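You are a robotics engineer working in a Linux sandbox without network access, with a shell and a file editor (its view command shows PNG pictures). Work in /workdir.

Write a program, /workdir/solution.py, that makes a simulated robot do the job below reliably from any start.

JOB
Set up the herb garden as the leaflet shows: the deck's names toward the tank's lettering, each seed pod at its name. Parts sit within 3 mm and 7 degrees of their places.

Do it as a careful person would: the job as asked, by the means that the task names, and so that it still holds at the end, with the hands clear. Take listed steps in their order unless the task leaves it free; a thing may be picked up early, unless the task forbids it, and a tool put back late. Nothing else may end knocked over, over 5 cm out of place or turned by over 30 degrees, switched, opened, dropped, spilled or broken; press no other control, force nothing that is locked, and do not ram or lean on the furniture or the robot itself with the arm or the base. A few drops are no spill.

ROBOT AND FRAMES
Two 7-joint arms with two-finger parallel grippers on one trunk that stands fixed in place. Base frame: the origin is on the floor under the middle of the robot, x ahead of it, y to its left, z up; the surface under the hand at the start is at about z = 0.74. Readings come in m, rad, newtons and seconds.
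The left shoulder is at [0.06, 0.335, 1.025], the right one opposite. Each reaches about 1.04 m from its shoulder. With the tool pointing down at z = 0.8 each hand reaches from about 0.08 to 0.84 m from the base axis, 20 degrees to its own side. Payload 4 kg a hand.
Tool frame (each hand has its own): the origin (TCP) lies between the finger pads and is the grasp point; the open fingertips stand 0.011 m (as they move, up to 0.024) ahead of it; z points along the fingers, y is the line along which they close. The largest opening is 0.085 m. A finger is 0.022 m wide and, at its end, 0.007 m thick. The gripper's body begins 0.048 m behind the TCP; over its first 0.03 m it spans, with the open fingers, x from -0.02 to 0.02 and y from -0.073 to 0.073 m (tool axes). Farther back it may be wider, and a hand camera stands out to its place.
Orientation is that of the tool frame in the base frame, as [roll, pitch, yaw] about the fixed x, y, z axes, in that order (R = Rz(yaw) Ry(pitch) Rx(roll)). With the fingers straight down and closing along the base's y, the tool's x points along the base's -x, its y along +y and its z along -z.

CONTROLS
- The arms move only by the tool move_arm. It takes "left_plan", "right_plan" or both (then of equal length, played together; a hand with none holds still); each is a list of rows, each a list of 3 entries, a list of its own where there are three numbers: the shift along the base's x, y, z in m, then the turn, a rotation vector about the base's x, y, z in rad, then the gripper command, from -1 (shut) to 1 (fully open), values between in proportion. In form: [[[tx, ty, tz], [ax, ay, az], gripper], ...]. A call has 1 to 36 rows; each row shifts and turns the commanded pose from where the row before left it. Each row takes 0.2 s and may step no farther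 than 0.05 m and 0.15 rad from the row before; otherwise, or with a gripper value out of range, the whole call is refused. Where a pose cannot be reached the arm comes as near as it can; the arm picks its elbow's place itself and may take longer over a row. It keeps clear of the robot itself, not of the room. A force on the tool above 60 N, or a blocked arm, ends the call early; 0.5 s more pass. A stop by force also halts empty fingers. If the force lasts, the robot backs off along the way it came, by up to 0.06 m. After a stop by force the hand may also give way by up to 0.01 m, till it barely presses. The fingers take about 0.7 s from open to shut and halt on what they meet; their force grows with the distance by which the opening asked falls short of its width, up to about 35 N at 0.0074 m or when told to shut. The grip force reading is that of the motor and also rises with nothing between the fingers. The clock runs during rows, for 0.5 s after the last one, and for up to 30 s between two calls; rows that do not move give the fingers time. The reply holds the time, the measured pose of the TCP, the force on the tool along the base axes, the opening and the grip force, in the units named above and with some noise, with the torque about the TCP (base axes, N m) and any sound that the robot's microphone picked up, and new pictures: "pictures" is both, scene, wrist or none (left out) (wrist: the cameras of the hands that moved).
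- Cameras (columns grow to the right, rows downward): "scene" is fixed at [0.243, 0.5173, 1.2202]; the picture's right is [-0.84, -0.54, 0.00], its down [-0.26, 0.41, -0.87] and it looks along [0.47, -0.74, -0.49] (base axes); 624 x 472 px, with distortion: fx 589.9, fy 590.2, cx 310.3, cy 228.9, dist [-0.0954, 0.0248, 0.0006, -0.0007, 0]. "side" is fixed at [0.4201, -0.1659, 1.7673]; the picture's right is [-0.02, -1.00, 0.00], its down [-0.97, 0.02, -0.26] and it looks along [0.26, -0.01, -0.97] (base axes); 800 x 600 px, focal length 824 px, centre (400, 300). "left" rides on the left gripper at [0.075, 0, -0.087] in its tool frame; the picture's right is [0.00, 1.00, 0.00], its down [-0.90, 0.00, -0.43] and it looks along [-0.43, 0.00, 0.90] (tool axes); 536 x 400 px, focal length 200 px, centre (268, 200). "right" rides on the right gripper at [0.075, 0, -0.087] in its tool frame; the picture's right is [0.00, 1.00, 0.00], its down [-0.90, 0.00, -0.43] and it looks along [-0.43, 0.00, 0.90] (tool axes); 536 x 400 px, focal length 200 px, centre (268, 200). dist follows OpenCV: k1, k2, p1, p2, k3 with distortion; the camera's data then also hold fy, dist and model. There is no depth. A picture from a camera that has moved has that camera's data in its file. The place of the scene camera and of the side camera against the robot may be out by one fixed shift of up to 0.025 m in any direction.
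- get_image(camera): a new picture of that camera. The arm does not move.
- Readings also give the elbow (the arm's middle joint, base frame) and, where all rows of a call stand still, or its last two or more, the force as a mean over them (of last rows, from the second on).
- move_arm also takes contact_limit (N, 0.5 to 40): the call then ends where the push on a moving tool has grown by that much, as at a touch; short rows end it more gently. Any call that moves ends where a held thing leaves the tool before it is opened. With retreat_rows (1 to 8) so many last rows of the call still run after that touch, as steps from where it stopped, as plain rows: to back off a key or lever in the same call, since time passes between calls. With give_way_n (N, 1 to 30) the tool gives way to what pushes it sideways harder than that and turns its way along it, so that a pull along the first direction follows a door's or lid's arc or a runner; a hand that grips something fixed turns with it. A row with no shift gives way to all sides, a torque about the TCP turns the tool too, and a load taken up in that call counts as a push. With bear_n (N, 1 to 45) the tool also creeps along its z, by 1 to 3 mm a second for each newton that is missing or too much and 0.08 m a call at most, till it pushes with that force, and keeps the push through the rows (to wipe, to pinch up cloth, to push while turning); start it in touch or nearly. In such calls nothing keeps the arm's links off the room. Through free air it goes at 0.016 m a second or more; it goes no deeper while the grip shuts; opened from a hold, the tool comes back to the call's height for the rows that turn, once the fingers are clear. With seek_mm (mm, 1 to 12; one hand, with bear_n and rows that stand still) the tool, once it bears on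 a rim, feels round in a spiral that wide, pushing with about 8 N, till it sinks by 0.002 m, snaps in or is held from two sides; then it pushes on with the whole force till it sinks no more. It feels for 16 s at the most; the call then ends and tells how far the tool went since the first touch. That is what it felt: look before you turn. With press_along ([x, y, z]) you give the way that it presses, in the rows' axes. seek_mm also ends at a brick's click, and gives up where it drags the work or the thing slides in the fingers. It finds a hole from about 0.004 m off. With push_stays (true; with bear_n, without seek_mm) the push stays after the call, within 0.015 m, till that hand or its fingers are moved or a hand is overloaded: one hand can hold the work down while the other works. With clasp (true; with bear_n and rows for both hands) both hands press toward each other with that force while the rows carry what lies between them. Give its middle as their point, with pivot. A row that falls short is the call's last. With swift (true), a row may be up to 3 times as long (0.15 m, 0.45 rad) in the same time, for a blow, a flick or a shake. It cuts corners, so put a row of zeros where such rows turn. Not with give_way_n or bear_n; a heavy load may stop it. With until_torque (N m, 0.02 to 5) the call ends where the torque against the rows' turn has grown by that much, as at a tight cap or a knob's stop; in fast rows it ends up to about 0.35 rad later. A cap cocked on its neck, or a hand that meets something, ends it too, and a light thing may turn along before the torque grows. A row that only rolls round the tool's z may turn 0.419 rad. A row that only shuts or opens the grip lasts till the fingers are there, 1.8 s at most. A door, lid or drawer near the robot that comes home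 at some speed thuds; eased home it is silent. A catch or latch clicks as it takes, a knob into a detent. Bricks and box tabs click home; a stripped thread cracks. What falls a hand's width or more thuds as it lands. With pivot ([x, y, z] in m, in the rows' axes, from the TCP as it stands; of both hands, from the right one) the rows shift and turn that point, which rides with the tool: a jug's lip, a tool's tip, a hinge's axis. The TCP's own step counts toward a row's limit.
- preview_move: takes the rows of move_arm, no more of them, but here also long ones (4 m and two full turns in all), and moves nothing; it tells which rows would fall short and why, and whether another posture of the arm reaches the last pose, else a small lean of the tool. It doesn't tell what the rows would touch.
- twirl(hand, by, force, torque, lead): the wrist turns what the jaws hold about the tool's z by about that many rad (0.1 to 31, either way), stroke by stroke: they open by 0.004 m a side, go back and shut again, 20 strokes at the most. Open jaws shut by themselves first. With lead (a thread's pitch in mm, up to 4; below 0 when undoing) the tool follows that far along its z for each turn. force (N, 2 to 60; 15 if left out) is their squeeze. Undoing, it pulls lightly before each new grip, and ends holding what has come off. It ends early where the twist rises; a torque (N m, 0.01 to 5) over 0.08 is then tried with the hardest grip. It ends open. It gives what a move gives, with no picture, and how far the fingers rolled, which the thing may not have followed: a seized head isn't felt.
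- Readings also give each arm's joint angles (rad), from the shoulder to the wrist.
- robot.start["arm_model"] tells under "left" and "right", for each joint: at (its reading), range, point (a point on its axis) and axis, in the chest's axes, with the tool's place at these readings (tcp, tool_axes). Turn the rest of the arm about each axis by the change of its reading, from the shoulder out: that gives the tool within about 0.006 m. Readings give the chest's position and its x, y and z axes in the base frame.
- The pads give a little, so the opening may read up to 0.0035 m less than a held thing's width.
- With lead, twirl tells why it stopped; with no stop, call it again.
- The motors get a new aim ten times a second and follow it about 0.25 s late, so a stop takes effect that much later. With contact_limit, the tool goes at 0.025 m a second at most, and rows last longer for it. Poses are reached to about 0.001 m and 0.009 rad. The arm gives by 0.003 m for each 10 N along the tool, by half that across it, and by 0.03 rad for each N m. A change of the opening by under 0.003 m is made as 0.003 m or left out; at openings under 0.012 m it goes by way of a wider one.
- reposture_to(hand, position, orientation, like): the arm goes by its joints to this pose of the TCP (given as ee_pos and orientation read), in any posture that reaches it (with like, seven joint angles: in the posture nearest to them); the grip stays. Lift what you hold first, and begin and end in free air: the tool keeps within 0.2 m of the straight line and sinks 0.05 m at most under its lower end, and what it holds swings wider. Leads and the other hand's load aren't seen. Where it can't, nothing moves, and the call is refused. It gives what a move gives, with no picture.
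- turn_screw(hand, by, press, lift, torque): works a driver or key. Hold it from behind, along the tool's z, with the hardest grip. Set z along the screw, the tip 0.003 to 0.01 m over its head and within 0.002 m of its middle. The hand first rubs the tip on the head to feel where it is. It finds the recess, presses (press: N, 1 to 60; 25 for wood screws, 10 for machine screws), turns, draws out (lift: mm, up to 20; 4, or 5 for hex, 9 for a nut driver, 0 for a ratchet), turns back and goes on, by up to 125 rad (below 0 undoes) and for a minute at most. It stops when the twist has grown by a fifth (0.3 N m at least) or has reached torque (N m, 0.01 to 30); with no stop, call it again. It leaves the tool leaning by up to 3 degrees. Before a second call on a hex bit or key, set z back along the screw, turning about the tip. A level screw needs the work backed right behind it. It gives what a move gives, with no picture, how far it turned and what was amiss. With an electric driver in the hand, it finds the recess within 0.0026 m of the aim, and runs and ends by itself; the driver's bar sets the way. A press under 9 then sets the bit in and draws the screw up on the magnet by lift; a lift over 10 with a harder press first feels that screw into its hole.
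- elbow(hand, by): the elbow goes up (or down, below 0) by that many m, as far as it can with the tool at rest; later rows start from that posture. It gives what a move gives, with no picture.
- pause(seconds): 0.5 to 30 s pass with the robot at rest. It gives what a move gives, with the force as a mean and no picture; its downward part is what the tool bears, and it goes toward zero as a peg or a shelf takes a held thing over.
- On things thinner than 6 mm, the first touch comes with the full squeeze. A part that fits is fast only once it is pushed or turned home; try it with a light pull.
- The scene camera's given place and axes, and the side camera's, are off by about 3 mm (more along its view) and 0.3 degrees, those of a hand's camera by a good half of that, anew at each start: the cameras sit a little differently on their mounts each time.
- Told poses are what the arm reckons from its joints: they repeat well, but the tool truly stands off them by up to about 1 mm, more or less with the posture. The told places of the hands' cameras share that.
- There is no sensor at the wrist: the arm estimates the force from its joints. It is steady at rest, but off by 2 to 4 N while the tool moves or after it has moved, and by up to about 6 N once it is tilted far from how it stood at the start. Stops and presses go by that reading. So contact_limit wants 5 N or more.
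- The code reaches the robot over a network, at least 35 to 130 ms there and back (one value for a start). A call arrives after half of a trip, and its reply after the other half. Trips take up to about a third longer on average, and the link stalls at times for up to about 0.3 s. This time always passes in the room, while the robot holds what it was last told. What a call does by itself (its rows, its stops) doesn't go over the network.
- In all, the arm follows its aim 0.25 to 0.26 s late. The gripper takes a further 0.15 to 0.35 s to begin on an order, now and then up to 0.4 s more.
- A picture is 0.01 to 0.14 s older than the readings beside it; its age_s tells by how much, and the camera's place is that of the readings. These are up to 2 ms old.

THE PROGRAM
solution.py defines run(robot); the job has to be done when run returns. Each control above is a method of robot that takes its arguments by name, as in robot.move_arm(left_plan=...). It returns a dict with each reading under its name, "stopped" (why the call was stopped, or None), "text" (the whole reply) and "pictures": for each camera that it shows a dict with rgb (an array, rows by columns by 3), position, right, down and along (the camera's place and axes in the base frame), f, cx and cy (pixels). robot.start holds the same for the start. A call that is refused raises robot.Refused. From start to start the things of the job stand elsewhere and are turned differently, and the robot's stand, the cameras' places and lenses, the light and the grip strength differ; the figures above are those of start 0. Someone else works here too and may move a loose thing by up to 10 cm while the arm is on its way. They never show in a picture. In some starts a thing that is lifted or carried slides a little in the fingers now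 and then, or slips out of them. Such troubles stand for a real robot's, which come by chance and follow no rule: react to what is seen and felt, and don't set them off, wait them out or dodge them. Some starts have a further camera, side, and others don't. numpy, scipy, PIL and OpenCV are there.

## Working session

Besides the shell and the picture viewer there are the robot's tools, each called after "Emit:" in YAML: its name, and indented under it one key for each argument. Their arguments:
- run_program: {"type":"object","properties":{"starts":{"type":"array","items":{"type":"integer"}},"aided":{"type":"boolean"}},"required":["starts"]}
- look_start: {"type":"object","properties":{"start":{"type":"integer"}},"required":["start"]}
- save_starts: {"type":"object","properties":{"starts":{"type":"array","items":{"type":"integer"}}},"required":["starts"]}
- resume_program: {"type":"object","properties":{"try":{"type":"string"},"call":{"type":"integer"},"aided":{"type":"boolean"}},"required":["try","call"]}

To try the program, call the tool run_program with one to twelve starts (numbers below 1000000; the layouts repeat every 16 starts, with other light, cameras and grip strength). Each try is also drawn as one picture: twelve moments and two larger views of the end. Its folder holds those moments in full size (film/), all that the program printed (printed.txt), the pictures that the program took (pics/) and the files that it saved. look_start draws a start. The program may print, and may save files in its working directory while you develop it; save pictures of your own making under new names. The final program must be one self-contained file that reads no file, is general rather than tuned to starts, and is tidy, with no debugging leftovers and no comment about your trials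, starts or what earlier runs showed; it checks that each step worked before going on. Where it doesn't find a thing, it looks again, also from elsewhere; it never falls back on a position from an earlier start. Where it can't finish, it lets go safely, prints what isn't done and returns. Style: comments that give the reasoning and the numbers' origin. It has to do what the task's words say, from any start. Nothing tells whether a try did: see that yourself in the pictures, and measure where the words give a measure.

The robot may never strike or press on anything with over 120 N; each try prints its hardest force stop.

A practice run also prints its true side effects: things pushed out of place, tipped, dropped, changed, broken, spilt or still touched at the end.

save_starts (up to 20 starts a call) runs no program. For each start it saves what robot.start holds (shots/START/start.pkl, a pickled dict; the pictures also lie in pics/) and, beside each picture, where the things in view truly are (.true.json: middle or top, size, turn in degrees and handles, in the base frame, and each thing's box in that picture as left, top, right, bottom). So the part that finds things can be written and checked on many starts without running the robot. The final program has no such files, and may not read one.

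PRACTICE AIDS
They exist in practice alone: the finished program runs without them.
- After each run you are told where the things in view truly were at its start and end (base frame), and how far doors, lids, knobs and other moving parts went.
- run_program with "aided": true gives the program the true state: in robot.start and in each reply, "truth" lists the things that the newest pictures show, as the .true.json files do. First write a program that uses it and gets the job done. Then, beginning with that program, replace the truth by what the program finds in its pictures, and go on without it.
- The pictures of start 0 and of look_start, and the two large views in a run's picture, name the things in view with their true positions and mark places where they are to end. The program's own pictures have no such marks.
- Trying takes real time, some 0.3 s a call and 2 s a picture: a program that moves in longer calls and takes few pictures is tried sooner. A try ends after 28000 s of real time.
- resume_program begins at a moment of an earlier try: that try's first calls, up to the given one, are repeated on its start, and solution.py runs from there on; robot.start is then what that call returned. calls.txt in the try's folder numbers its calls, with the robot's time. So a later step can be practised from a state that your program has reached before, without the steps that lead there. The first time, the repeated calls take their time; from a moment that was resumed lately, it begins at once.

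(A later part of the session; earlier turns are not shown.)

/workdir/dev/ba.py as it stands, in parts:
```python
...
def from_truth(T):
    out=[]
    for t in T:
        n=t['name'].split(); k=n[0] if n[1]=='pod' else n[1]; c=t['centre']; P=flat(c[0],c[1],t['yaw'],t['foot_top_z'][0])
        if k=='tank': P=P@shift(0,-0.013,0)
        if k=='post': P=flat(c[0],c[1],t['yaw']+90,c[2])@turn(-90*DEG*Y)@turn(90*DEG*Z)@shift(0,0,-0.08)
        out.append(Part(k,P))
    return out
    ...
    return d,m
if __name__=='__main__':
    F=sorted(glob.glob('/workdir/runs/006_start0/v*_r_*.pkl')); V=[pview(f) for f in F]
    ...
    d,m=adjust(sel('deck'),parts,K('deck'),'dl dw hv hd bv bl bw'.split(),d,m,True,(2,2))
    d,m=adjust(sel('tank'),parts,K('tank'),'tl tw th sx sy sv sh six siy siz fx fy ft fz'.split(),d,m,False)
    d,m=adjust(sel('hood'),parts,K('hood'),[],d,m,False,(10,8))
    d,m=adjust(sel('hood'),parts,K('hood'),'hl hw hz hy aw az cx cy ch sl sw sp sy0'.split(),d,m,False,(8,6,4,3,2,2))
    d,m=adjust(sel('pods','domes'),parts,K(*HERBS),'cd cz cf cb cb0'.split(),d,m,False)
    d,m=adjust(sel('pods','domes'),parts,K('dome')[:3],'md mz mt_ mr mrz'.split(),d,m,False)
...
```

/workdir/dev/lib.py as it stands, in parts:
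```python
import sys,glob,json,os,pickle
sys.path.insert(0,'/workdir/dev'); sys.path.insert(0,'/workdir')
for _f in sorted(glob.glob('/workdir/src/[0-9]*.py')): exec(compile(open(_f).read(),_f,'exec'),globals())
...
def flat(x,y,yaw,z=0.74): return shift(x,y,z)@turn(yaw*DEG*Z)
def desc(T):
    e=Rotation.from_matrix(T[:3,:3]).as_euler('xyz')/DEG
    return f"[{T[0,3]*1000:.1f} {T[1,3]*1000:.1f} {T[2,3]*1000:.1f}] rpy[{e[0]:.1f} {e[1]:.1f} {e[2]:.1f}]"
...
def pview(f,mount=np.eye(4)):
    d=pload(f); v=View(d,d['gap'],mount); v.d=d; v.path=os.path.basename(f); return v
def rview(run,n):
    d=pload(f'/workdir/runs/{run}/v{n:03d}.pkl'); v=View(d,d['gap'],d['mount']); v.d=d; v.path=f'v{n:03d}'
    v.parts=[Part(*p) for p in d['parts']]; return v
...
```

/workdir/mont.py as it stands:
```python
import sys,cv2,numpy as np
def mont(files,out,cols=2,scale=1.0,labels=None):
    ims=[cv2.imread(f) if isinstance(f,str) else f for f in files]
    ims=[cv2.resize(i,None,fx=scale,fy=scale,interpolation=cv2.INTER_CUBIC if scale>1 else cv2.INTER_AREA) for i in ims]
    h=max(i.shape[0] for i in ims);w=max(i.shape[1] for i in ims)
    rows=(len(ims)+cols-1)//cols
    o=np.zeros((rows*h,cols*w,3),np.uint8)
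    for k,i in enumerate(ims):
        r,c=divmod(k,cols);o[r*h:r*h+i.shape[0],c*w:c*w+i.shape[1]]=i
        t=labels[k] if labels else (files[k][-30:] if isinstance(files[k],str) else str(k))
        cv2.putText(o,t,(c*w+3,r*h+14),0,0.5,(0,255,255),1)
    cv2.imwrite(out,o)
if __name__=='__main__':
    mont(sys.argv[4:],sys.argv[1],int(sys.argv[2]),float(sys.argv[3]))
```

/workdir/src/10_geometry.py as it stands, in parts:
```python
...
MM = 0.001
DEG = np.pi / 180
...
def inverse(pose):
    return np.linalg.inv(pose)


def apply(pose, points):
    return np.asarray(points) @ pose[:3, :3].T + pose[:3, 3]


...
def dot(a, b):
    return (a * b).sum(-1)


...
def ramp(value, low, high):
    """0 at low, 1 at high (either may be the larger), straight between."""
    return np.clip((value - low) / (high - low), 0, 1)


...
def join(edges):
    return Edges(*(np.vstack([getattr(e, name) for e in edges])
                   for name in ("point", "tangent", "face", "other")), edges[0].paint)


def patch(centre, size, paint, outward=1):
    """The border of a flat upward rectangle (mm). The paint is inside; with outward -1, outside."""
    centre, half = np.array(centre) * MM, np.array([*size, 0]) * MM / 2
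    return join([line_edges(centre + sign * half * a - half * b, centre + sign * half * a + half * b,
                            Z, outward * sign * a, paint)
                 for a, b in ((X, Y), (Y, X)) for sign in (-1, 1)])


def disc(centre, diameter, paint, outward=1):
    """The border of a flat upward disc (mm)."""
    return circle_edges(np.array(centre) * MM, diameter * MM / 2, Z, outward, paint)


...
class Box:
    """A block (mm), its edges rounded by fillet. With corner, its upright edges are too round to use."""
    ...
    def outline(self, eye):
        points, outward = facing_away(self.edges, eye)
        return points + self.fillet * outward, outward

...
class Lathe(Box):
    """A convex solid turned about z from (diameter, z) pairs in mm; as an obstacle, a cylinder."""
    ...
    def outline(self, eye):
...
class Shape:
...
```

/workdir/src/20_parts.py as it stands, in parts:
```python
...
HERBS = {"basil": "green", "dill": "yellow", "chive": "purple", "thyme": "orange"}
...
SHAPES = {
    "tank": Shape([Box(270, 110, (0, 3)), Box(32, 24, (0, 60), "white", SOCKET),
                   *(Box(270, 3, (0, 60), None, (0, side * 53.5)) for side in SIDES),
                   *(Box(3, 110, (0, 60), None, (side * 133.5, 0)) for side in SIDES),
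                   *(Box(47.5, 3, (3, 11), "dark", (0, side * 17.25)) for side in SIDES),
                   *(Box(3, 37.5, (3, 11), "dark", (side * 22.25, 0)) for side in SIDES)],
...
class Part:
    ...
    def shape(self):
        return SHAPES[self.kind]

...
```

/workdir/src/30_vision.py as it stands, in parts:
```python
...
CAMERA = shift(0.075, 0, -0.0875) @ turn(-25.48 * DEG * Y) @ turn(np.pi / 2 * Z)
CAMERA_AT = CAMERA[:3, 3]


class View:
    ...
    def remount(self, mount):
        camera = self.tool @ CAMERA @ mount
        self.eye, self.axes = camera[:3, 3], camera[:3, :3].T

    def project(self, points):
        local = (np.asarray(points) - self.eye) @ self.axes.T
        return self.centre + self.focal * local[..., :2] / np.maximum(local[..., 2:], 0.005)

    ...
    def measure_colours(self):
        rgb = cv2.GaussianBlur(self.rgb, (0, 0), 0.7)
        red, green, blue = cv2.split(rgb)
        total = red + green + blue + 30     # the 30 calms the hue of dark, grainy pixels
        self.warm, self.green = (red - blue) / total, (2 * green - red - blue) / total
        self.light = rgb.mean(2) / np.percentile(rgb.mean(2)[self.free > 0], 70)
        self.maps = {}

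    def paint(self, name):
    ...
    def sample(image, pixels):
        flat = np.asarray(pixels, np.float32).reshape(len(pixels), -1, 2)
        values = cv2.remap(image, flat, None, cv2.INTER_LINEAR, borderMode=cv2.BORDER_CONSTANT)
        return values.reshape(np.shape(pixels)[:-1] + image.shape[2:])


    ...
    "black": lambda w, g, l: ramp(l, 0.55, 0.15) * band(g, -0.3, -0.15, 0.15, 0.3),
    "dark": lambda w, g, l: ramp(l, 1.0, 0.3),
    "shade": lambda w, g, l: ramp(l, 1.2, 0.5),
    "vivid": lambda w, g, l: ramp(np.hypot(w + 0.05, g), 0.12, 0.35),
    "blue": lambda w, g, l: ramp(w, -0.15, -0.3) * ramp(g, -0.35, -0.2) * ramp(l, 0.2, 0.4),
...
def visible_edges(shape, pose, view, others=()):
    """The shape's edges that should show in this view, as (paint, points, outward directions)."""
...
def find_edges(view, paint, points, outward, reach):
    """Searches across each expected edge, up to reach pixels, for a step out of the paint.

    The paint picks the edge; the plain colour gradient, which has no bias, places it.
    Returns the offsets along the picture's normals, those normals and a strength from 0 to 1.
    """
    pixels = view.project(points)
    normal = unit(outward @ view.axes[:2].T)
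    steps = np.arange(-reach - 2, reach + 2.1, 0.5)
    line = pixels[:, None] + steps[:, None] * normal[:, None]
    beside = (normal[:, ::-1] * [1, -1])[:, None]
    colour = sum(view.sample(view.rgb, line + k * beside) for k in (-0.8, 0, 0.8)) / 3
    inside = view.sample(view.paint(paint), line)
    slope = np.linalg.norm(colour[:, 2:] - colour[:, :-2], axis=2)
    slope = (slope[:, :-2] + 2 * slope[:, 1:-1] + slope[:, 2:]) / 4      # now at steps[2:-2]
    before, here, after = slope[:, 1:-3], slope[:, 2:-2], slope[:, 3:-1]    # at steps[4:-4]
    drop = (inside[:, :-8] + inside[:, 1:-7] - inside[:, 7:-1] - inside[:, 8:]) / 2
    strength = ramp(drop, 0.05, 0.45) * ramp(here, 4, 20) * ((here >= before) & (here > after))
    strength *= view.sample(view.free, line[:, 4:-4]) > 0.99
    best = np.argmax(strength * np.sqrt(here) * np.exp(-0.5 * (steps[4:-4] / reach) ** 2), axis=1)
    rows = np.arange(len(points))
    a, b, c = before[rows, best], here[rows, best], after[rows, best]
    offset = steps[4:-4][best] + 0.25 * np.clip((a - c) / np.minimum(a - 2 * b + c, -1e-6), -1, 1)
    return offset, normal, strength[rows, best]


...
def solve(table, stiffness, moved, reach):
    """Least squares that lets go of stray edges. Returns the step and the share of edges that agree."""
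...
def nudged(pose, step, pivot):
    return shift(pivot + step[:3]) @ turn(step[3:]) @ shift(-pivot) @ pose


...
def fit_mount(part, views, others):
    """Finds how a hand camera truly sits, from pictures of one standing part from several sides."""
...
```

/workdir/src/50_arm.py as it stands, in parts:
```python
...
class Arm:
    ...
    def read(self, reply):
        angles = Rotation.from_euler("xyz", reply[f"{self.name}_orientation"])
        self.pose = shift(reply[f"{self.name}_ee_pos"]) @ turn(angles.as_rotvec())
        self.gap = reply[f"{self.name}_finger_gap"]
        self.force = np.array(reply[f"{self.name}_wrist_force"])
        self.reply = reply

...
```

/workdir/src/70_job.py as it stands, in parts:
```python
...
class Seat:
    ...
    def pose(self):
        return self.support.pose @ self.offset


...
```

View /workdir/v/a.png

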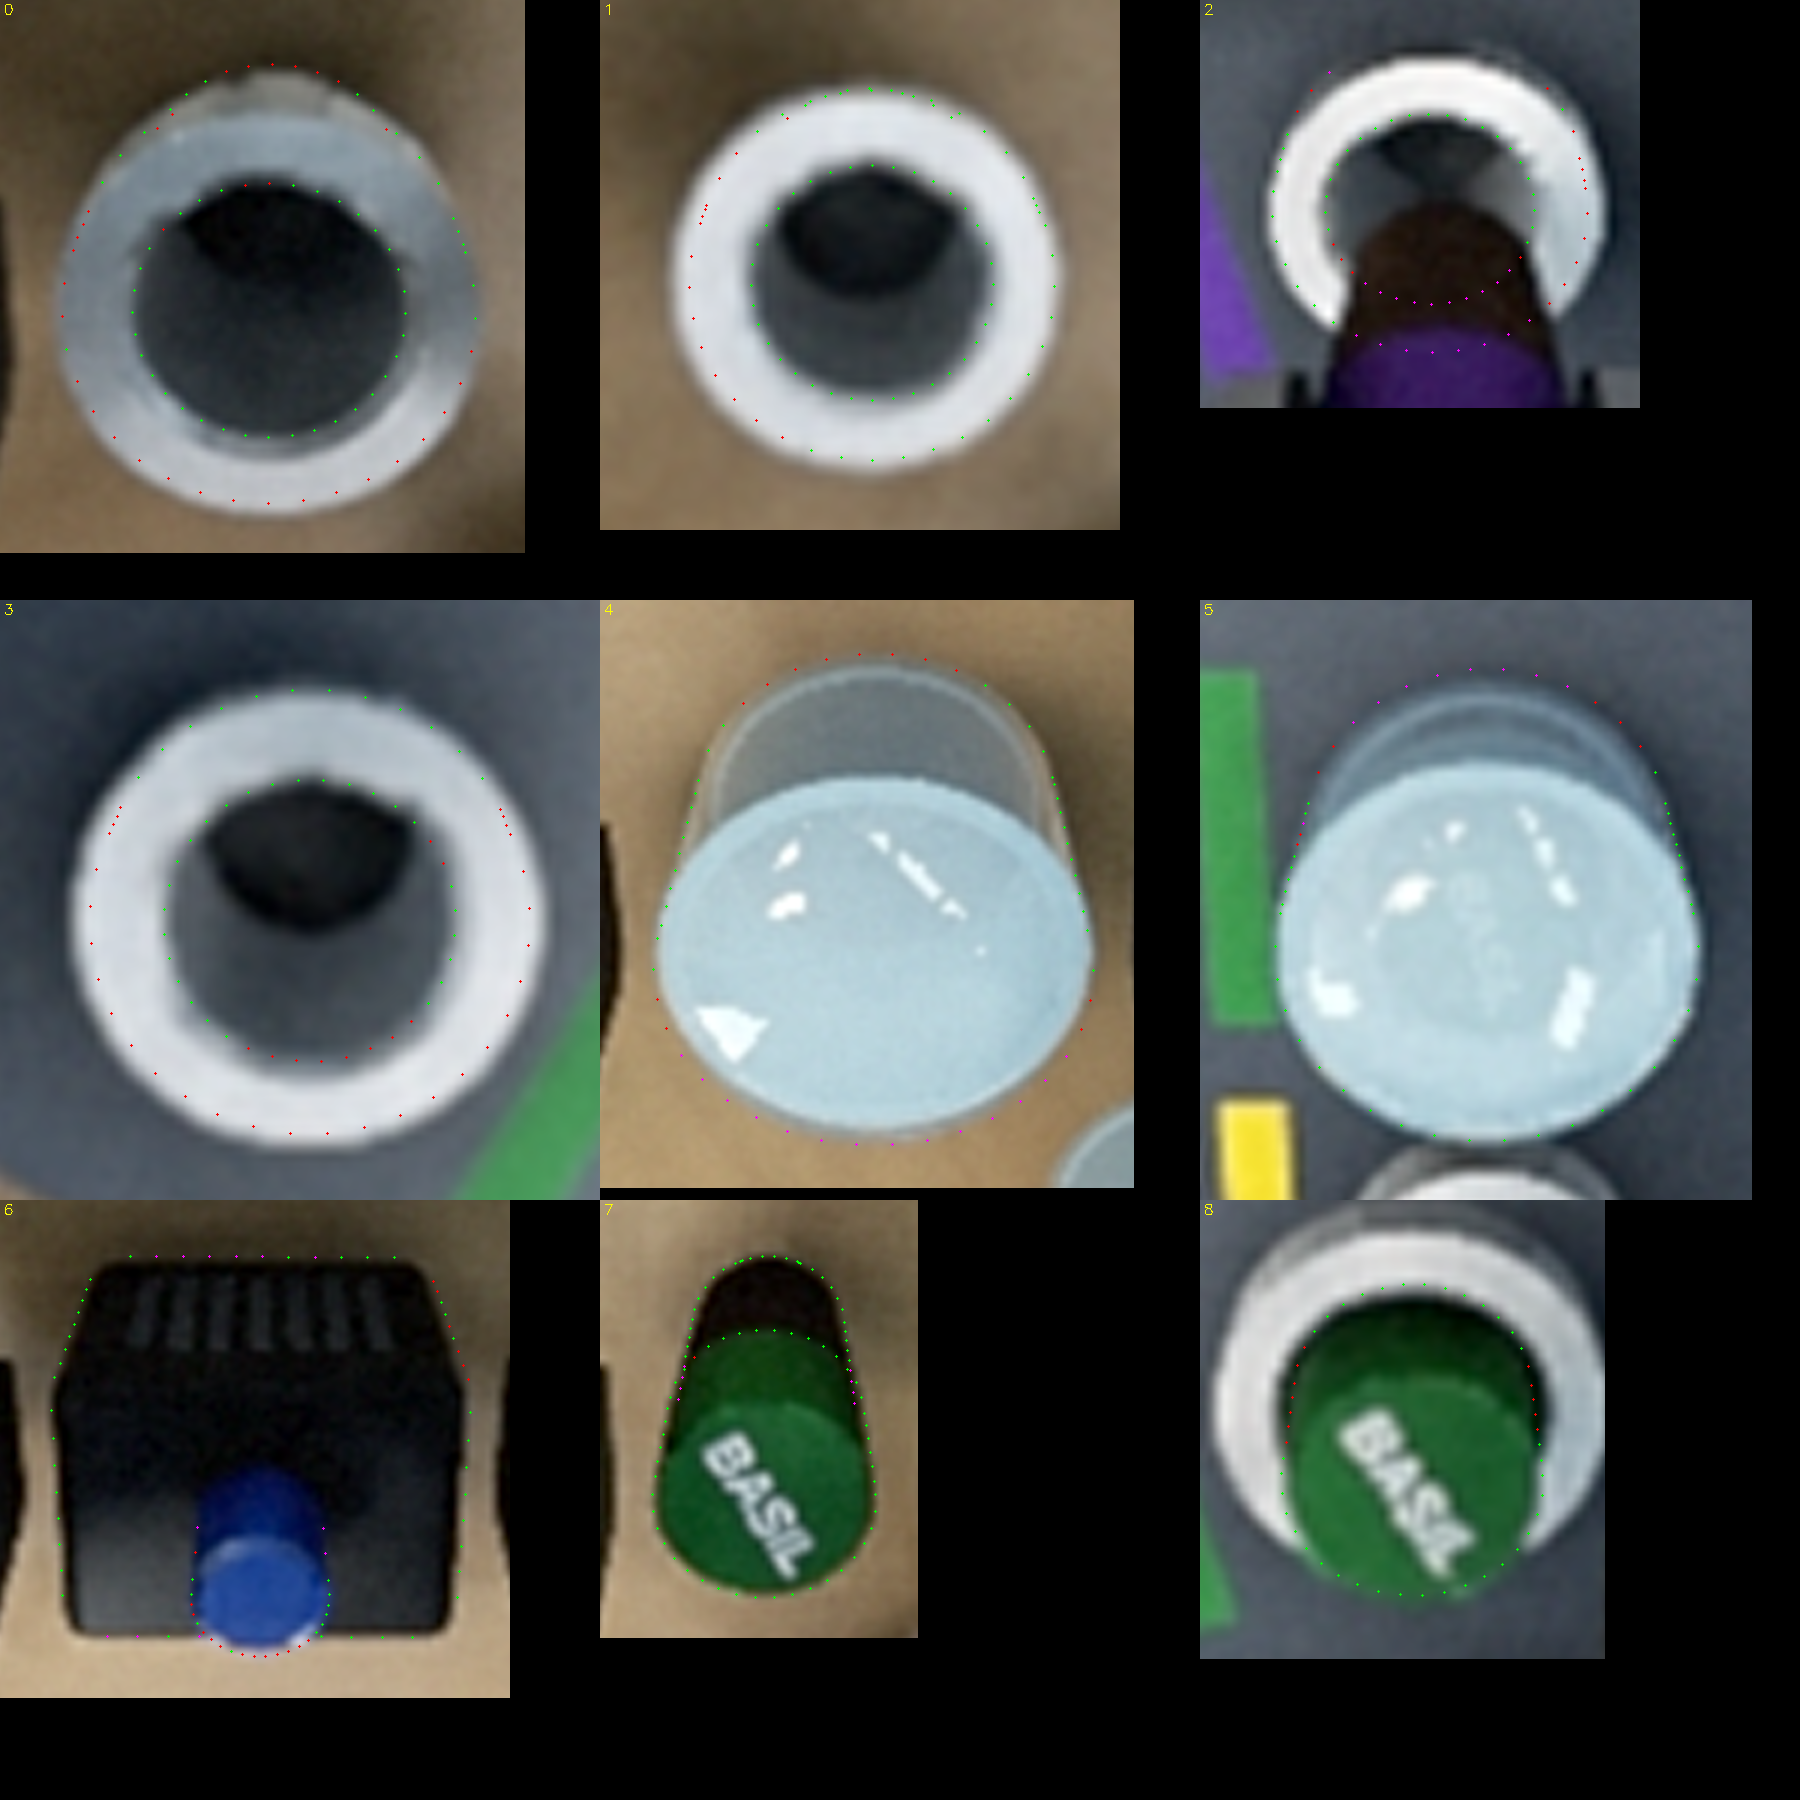

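View /workdir/v/b.png

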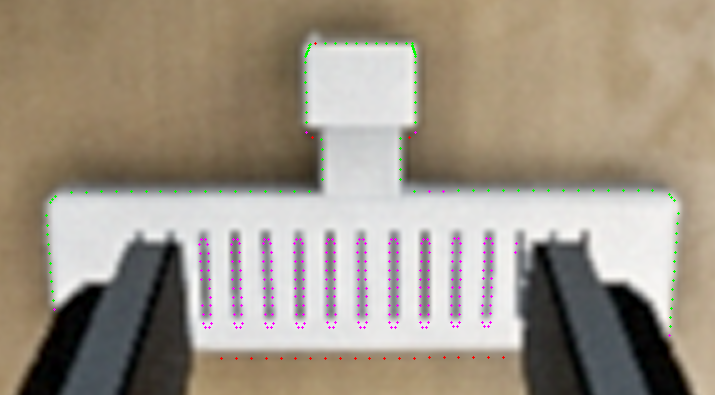

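```bash
cd /workdir; python - <<'E'
s=open('src/30_vision.py').read()
s=s.replace('''    colour = sum(view.sample(view.rgb, line + k * beside) for k in (-0.8, 0, 0.8)) / 3
''','''    colour = sum(view.sample(view.linear, line + k * beside) for k in (-0.8, 0, 0.8)) / 3
''')
s=s.replace('''    drop = (inside''','''    shown = here * 255 / GAMMA * (colour[:, 4:-4].mean(2) + 0.003) ** (1 / GAMMA - 1)     # in grey levels
    drop = (inside''')
s=s.replace("ramp(here, 4, 20)","ramp(shown, 4, 20)").replace("np.sqrt(here)","np.sqrt(shown)")
s=s.replace('''        self.maps = {}
''','''        self.linear = (self.rgb / 255) ** GAMMA     # blur moves no edge in linear light
        self.maps = {}
''')
s=s.replace('''CAMERA_AT = CAMERA[:3, 3]
''','''CAMERA_AT = CAMERA[:3, 3]
GAMMA = 2.2
''')
s=s.replace('''    "dark": lambda w, g, l: ramp(l, 1.0, 0.3),
    "shade": lambda w, g, l: ramp(l, 1.2, 0.5),
''','''    "darker": lambda w, g, l: -np.log(l + 0.1),
    "paler": lambda w, g, l: 0.6 * ramp(w, 0.14, 0.02) + 0.8 * np.log(l + 0.1),
''')
open('src/30_vision.py','w').write(s)
s=open('src/20_parts.py').read()
s=s.replace('"dark"','"darker"').replace('"shade"','"darker"')
open('src/20_parts.py','w').write(s)
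E
cat > dev/ba2.py <<'E'
from lib import *
import lib
from ba import from_truth
D0=dict(tl=270,tw=110,th=60,sx=32,sy=24,sv=69,sh=60,six=23,siy=15,siz=59,fx=44.5,fy=34.5,ft=3,fz=11,
 dl=270,dw=110,dz=11,h1=40,h2=98,hv=6,hd=31.2,bv=-24,bl=46,bw=8,
 px=40,py=30,pz=34,pf=3,nd=12,nz=46, kd=36,kz=38,kf=28,kb=29,kb0=25.5,ki=24,kiz=37, cd=23,cz=48,cf=30,cb=21,cb0=19, md=44,mr=43.5,mrz=31,m2=24,m2z=35.5,
 hl=200,hw=52,hz=15,hy=-62,hf=3,aw=24.5,az=13,cx=32,cy=24,ch=27,sl=30,sw=2.5,sp=10,sy0=-62,ox=22,oy=14,ol=160)
def shapes(d):
    globals().update(d); S={}
    S['tank']=Shape([Box(tl,tw,(0,4)),Box(tl,3,(0,th),None,(0,-tw/2+1.5)),Box(tl,3,(0,th),None,(0,tw/2-1.5)),Box(3,tw,(0,th),None,(-tl/2+1.5,0)),Box(3,tw,(0,th),None,(tl/2-1.5,0)),Box(sx,sy,(0,sh),"white",(0,sv))]
      +[Box(fx+ft,ft,(4,fz),'darker',(0,s*fy/2)) for s in(-1,1)]+[Box(ft,fy+ft,(4,fz),'darker',(s*fx/2,0)) for s in(-1,1)],
      [patch((0,sv,siz),(six,siy),"darker")],[Box(tl,tw,(0,th),'white',corner=7)])
    S['pump']=Shape([Box(px,py,(0,pz),"black",fillet=pf),Lathe([(nd,pz),(nd,nz)],"blue")])
    HX=(-h2,-h1,h1,h2)
    S['deck']=Shape([Box(dl,dw,(dz-4,dz),"slate"),Box(262,102,(0,dz-4)),Box(12,40,(dz,29))],[join([patch((x,bv,dz),(bl,bw),"vivid") for x in HX]),join([disc((x,hv,dz),hd,"slate",-1) for x in HX])])
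    S['basket']=Shape([Lathe([(kd,kf),(kd,kz)]),Lathe([(kb0,0),(kb,4),(kb,kf)])],[disc((0,0,kz),kd,"paler"),disc((0,0,kiz),ki,"darker")])
    for herb,c in HERBS.items(): S[herb]=Shape([Lathe([(cd,cf),(cd,cz)],c),Lathe([(cb0,0),(cb,3),(cb,cf)],"black")])
    S['dome']=Shape([Lathe([(md,0),(mr,mrz),(m2,m2z),(2,37)],None)],[disc((0,0,mrz),mr,'paler')])
    S['dome'].solids[0].entry=lambda e,s: np.full(len(s),np.inf)
    S['post']=Shape([Box(ox,oy,(0,ol),"white")])
    S['hood']=Shape([Box(hl,hw,(0,hz),"white",(0,hy),fillet=hf),Box(aw,26,(0,az),"white",(0,-24)),Box(cx,cy,(0,ch),"white")],[join([patch((x*sp,sy0,hz),(sw,sl),"darker") for x in range(-7,8)])])
    return S
def allpts(shape,pose,v):
    eye=apply(inverse(pose),v.eye); G=[s.outline(eye)[0] for s in shape.solids+shape.hulls if s.paint]+[m.point for m in shape.marks]
    return [v.project(apply(pose,g)) if len(g) else np.zeros((1,2)) for g in G]
def adjust(items,free,d,its=(3,2,2),name=''):
    """items: (part, [(view, others)])"""
    for reach in its:
        S=shapes(d); SHAPES.update(S); obs=[]
        for i,(p,VS) in enumerate(items):
            for v,others in VS:
                g=[]
                for paint,P,O,idx in visible_edges(S[p.kind],p.pose,v,others):
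                    off,n,s=find_edges(v,paint,P,O,reach); k=s>0.3
                    if k.any(): g.append((idx,(v.project(P)+off[:,None]*n)[k],n[k],s[k]))
                if g: obs.append((v,i,g))
        def unpack(x):
            dd=dict(d); dd.update({k:d[k]+x[j] for j,k in enumerate(free)}); j=len(free)
            return dd,[nudged(p.pose,np.array([x[j+3*i]*MM,x[j+3*i+1]*MM,0,0,0,x[j+3*i+2]*DEG]),p.pose[:3,3]) for i,(p,_) in enumerate(items)]
        def res(x):
            dd,poses=unpack(x); S=shapes(dd); r=[]
            for v,i,g in obs:
                A=allpts(S[items[i][0].kind],poses[i],v)
                for idx,q,n,s in g:
                    a=A[idx]; j=np.argmin(((q[:,None]-a[None])**2).sum(2),1); r.append(dot(a[j]-q,n)*np.sqrt(s))
            return np.hstack(r+[x*0.3])
        x=np.zeros(len(free)+3*len(items))
        for _ in range(2):
            r=res(x); J=np.stack([(res(x+0.02*e)-r)/0.02 for e in np.eye(len(x))],1); J[np.abs(J)>15]=0
            w=1/(1+(r/(reach/3))**2); x=x-np.linalg.solve(J.T@(J*w[:,None]),J.T@(w*r))
        d,poses=unpack(x)
        for (p,_),T in zip(items,poses): p.pose=T
    r=res(x); SHAPES.update(shapes(d))
    print(name,'n',len(r),'med',np.median(np.abs(r)).round(3),{k:round(float(d[k]),2) for k in free})
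    return d
if __name__=='__main__':
  for gamma in map(float,sys.argv[1:]):
    lib.GAMMA=gamma; print('gamma',gamma)
    F=sorted(glob.glob('/workdir/runs/006_start0/v*.pkl')); V=[pview(f) for f in F]
    parts=from_truth(V[0].d['truth']); K=lambda *k:[p for p in parts if p.kind in k]
    parts.append(Part('hood',flat(0.5376,-0.561,180))); d=dict(D0); SHAPES.update(shapes(d))
    V=[v for v in V if v.d['hand']=='right']
    sel=lambda *t:[v for v in V if v.d['tag'] in t]
    m,f=fit_mount(K('deck')[0],sel('deck'),[]); print(desc(m),f.match)
    for v in V: v.remount(m)
    def I(kinds,*tags): return [(p,[(v,[o for o in parts if o is not p]) for v in sel(*tags) if np.linalg.norm(p.middle-v.eye)<0.27]) for p in K(*kinds)]
    d=adjust(I(['deck'],'deck'),'dl dw hv hd bv bl bw h1 h2'.split(),d)
    d=adjust(I(['tank'],'tank'),'tl tw th sx sy sv sh six siy siz fx fy ft fz'.split(),d)
    d=adjust(I(['hood'],'hood'),[],d,(6,))
    d=adjust(I(['hood'],'hood'),'hl hw hz hy hf aw az cx cy ch sl sw sp sy0'.split(),d,(4,3,2,2)); print(desc(K('hood')[0].pose))
    d=adjust(I(HERBS,'pods','domes'),'cd cz cf cb cb0'.split(),d)
    d=adjust(I(['dome'],'pods','domes'),'mr mrz'.split(),d)
    d=adjust(I(['pump'],'pump'),'px py pz pf nd nz'.split(),d)
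    d=adjust(I(['basket'],'basket','tank','pump'),'kd kz ki kiz'.split(),d)
    d=adjust(I(['post'],'basket','tank','pump'),'ox oy ol'.split(),d)
E
cd dev; (python ba2.py 1.0 > /tmp/o1 & python ba2.py 2.2 > /tmp/o2; wait); cat /tmp/o1 /tmp/o2
```

```text
gamma 1.0
[1.4 -0.9 -2.6] rpy[0.0 0.0 0.3] 0.9908063274308048
 n 2492 med 0.178 {'dl': 269.94, 'dw': 109.98, 'hv': 6.08, 'hd': 31.25, 'bv': -24.0, 'bl': 46.59, 'bw': 8.52, 'h1': 40.07, 'h2': 98.04}
 n 1763 med 0.196 {'tl': 269.87, 'tw': 110.08, 'th': 59.82, 'sx': 32.12, 'sy': 23.75, 'sv': 69.25, 'sh': 60.27, 'six': 22.06, 'siy': 13.97, 'siz': 58.47, 'fx': 44.28, 'fy': 34.34, 'ft': 2.24, 'fz': 11.45}
 n 3292 med 0.615 {}
 n 3216 med 0.157 {'hl': 200.77, 'hw': 54.29, 'hz': 16.07, 'hy': -63.1, 'hf': 5.19, 'aw': 23.75, 'az': 14.9, 'cx': 31.83, 'cy': 23.62, 'ch': 27.59, 'sl': 29.8, 'sw': 2.63, 'sp': 10.03, 'sy0': -63.14}
[537.5 -564.2 740.0] rpy[0.0 0.0 179.8]
 n 1458 med 0.276 {'cd': 22.93, 'cz': 47.7, 'cf': 29.54, 'cb': 20.73, 'cb0': 18.21}
 n 592 med 0.248 {'mr': 43.94, 'mrz': 28.15}
 n 190 med 0.139 {'px': 39.62, 'py': 30.11, 'pz': 33.79, 'pf': 3.75, 'nd': 12.03, 'nz': 44.99}
 n 708 med 0.186 {'kd': 37.49, 'kz': 38.4, 'ki': 23.99, 'kiz': 36.82}
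 n 329 med 0.202 {'ox': 21.45, 'oy': 12.81, 'ol': 159.34}
gamma 2.2
[1.4 -1.0 -2.3] rpy[-0.0 0.0 0.3] 0.9848255148944663
 n 2479 med 0.155 {'dl': 269.89, 'dw': 110.08, 'hv': 5.98, 'hd': 31.51, 'bv': -23.99, 'bl': 46.26, 'bw': 8.22, 'h1': 40.09, 'h2': 98.04}
 n 1742 med 0.228 {'tl': 269.74, 'tw': 109.7, 'th': 59.56, 'sx': 31.62, 'sy': 23.24, 'sv': 69.37, 'sh': 59.96, 'six': 22.73, 'siy': 14.5, 'siz': 58.09, 'fx': 44.46, 'fy': 34.44, 'ft': 2.77, 'fz': 11.43}
 n 3275 med 0.558 {}
 n 3403 med 0.174 {'hl': 200.51, 'hw': 54.08, 'hz': 15.89, 'hy': -63.15, 'hf': 5.32, 'aw': 23.47, 'az': 14.55, 'cx': 31.63, 'cy': 23.33, 'ch': 27.31, 'sl': 30.07, 'sw': 2.96, 'sp': 10.02, 'sy0': -63.14}
[537.5 -564.3 740.0] rpy[0.0 0.0 179.8]
 n 1412 med 0.289 {'cd': 23.04, 'cz': 47.43, 'cf': 29.91, 'cb': 21.46, 'cb0': 19.63}
 n 591 med 0.245 {'mr': 43.67, 'mrz': 27.83}
 n 193 med 0.126 {'px': 40.17, 'py': 30.43, 'pz': 33.47, 'pf': 3.62, 'nd': 11.49, 'nz': 44.73}
 n 704 med 0.182 {'kd': 37.23, 'kz': 38.09, 'ki': 24.46, 'kiz': 36.51}
 n 319 med 0.231 {'ox': 21.11, 'oy': 12.23, 'ol': 159.04}
```

```bash
cd /workdir; python - <<'E'
s=open('src/30_vision.py').read()
s=s.replace("view.sample(view.linear,","view.sample(view.rgb,")
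s=s.replace('''    shown = here * 255 / GAMMA * (colour[:, 4:-4].mean(2) + 0.003) ** (1 / GAMMA - 1)     # in grey levels
''','')
s=s.replace("ramp(shown, 4, 20)","ramp(here, 4, 20)").replace("np.sqrt(shown)","np.sqrt(here)")
s=s.replace('''        self.linear = (self.rgb / 255) ** GAMMA     # blur moves no edge in linear light
''','').replace("GAMMA = 2.2\n","")
open('src/30_vision.py','w').write(s)
import sys; sys.path.insert(0,'/workdir/dev')
from lib import *
N=[0,1,2,3,4,11,124,130,131]
mont([rview('007_start0',n).rgb[:,:,::-1].astype(np.uint8) for n in N],'/workdir/v/a.png',3,1,[str(n) for n in N])
E
```

```text
(no output)
```

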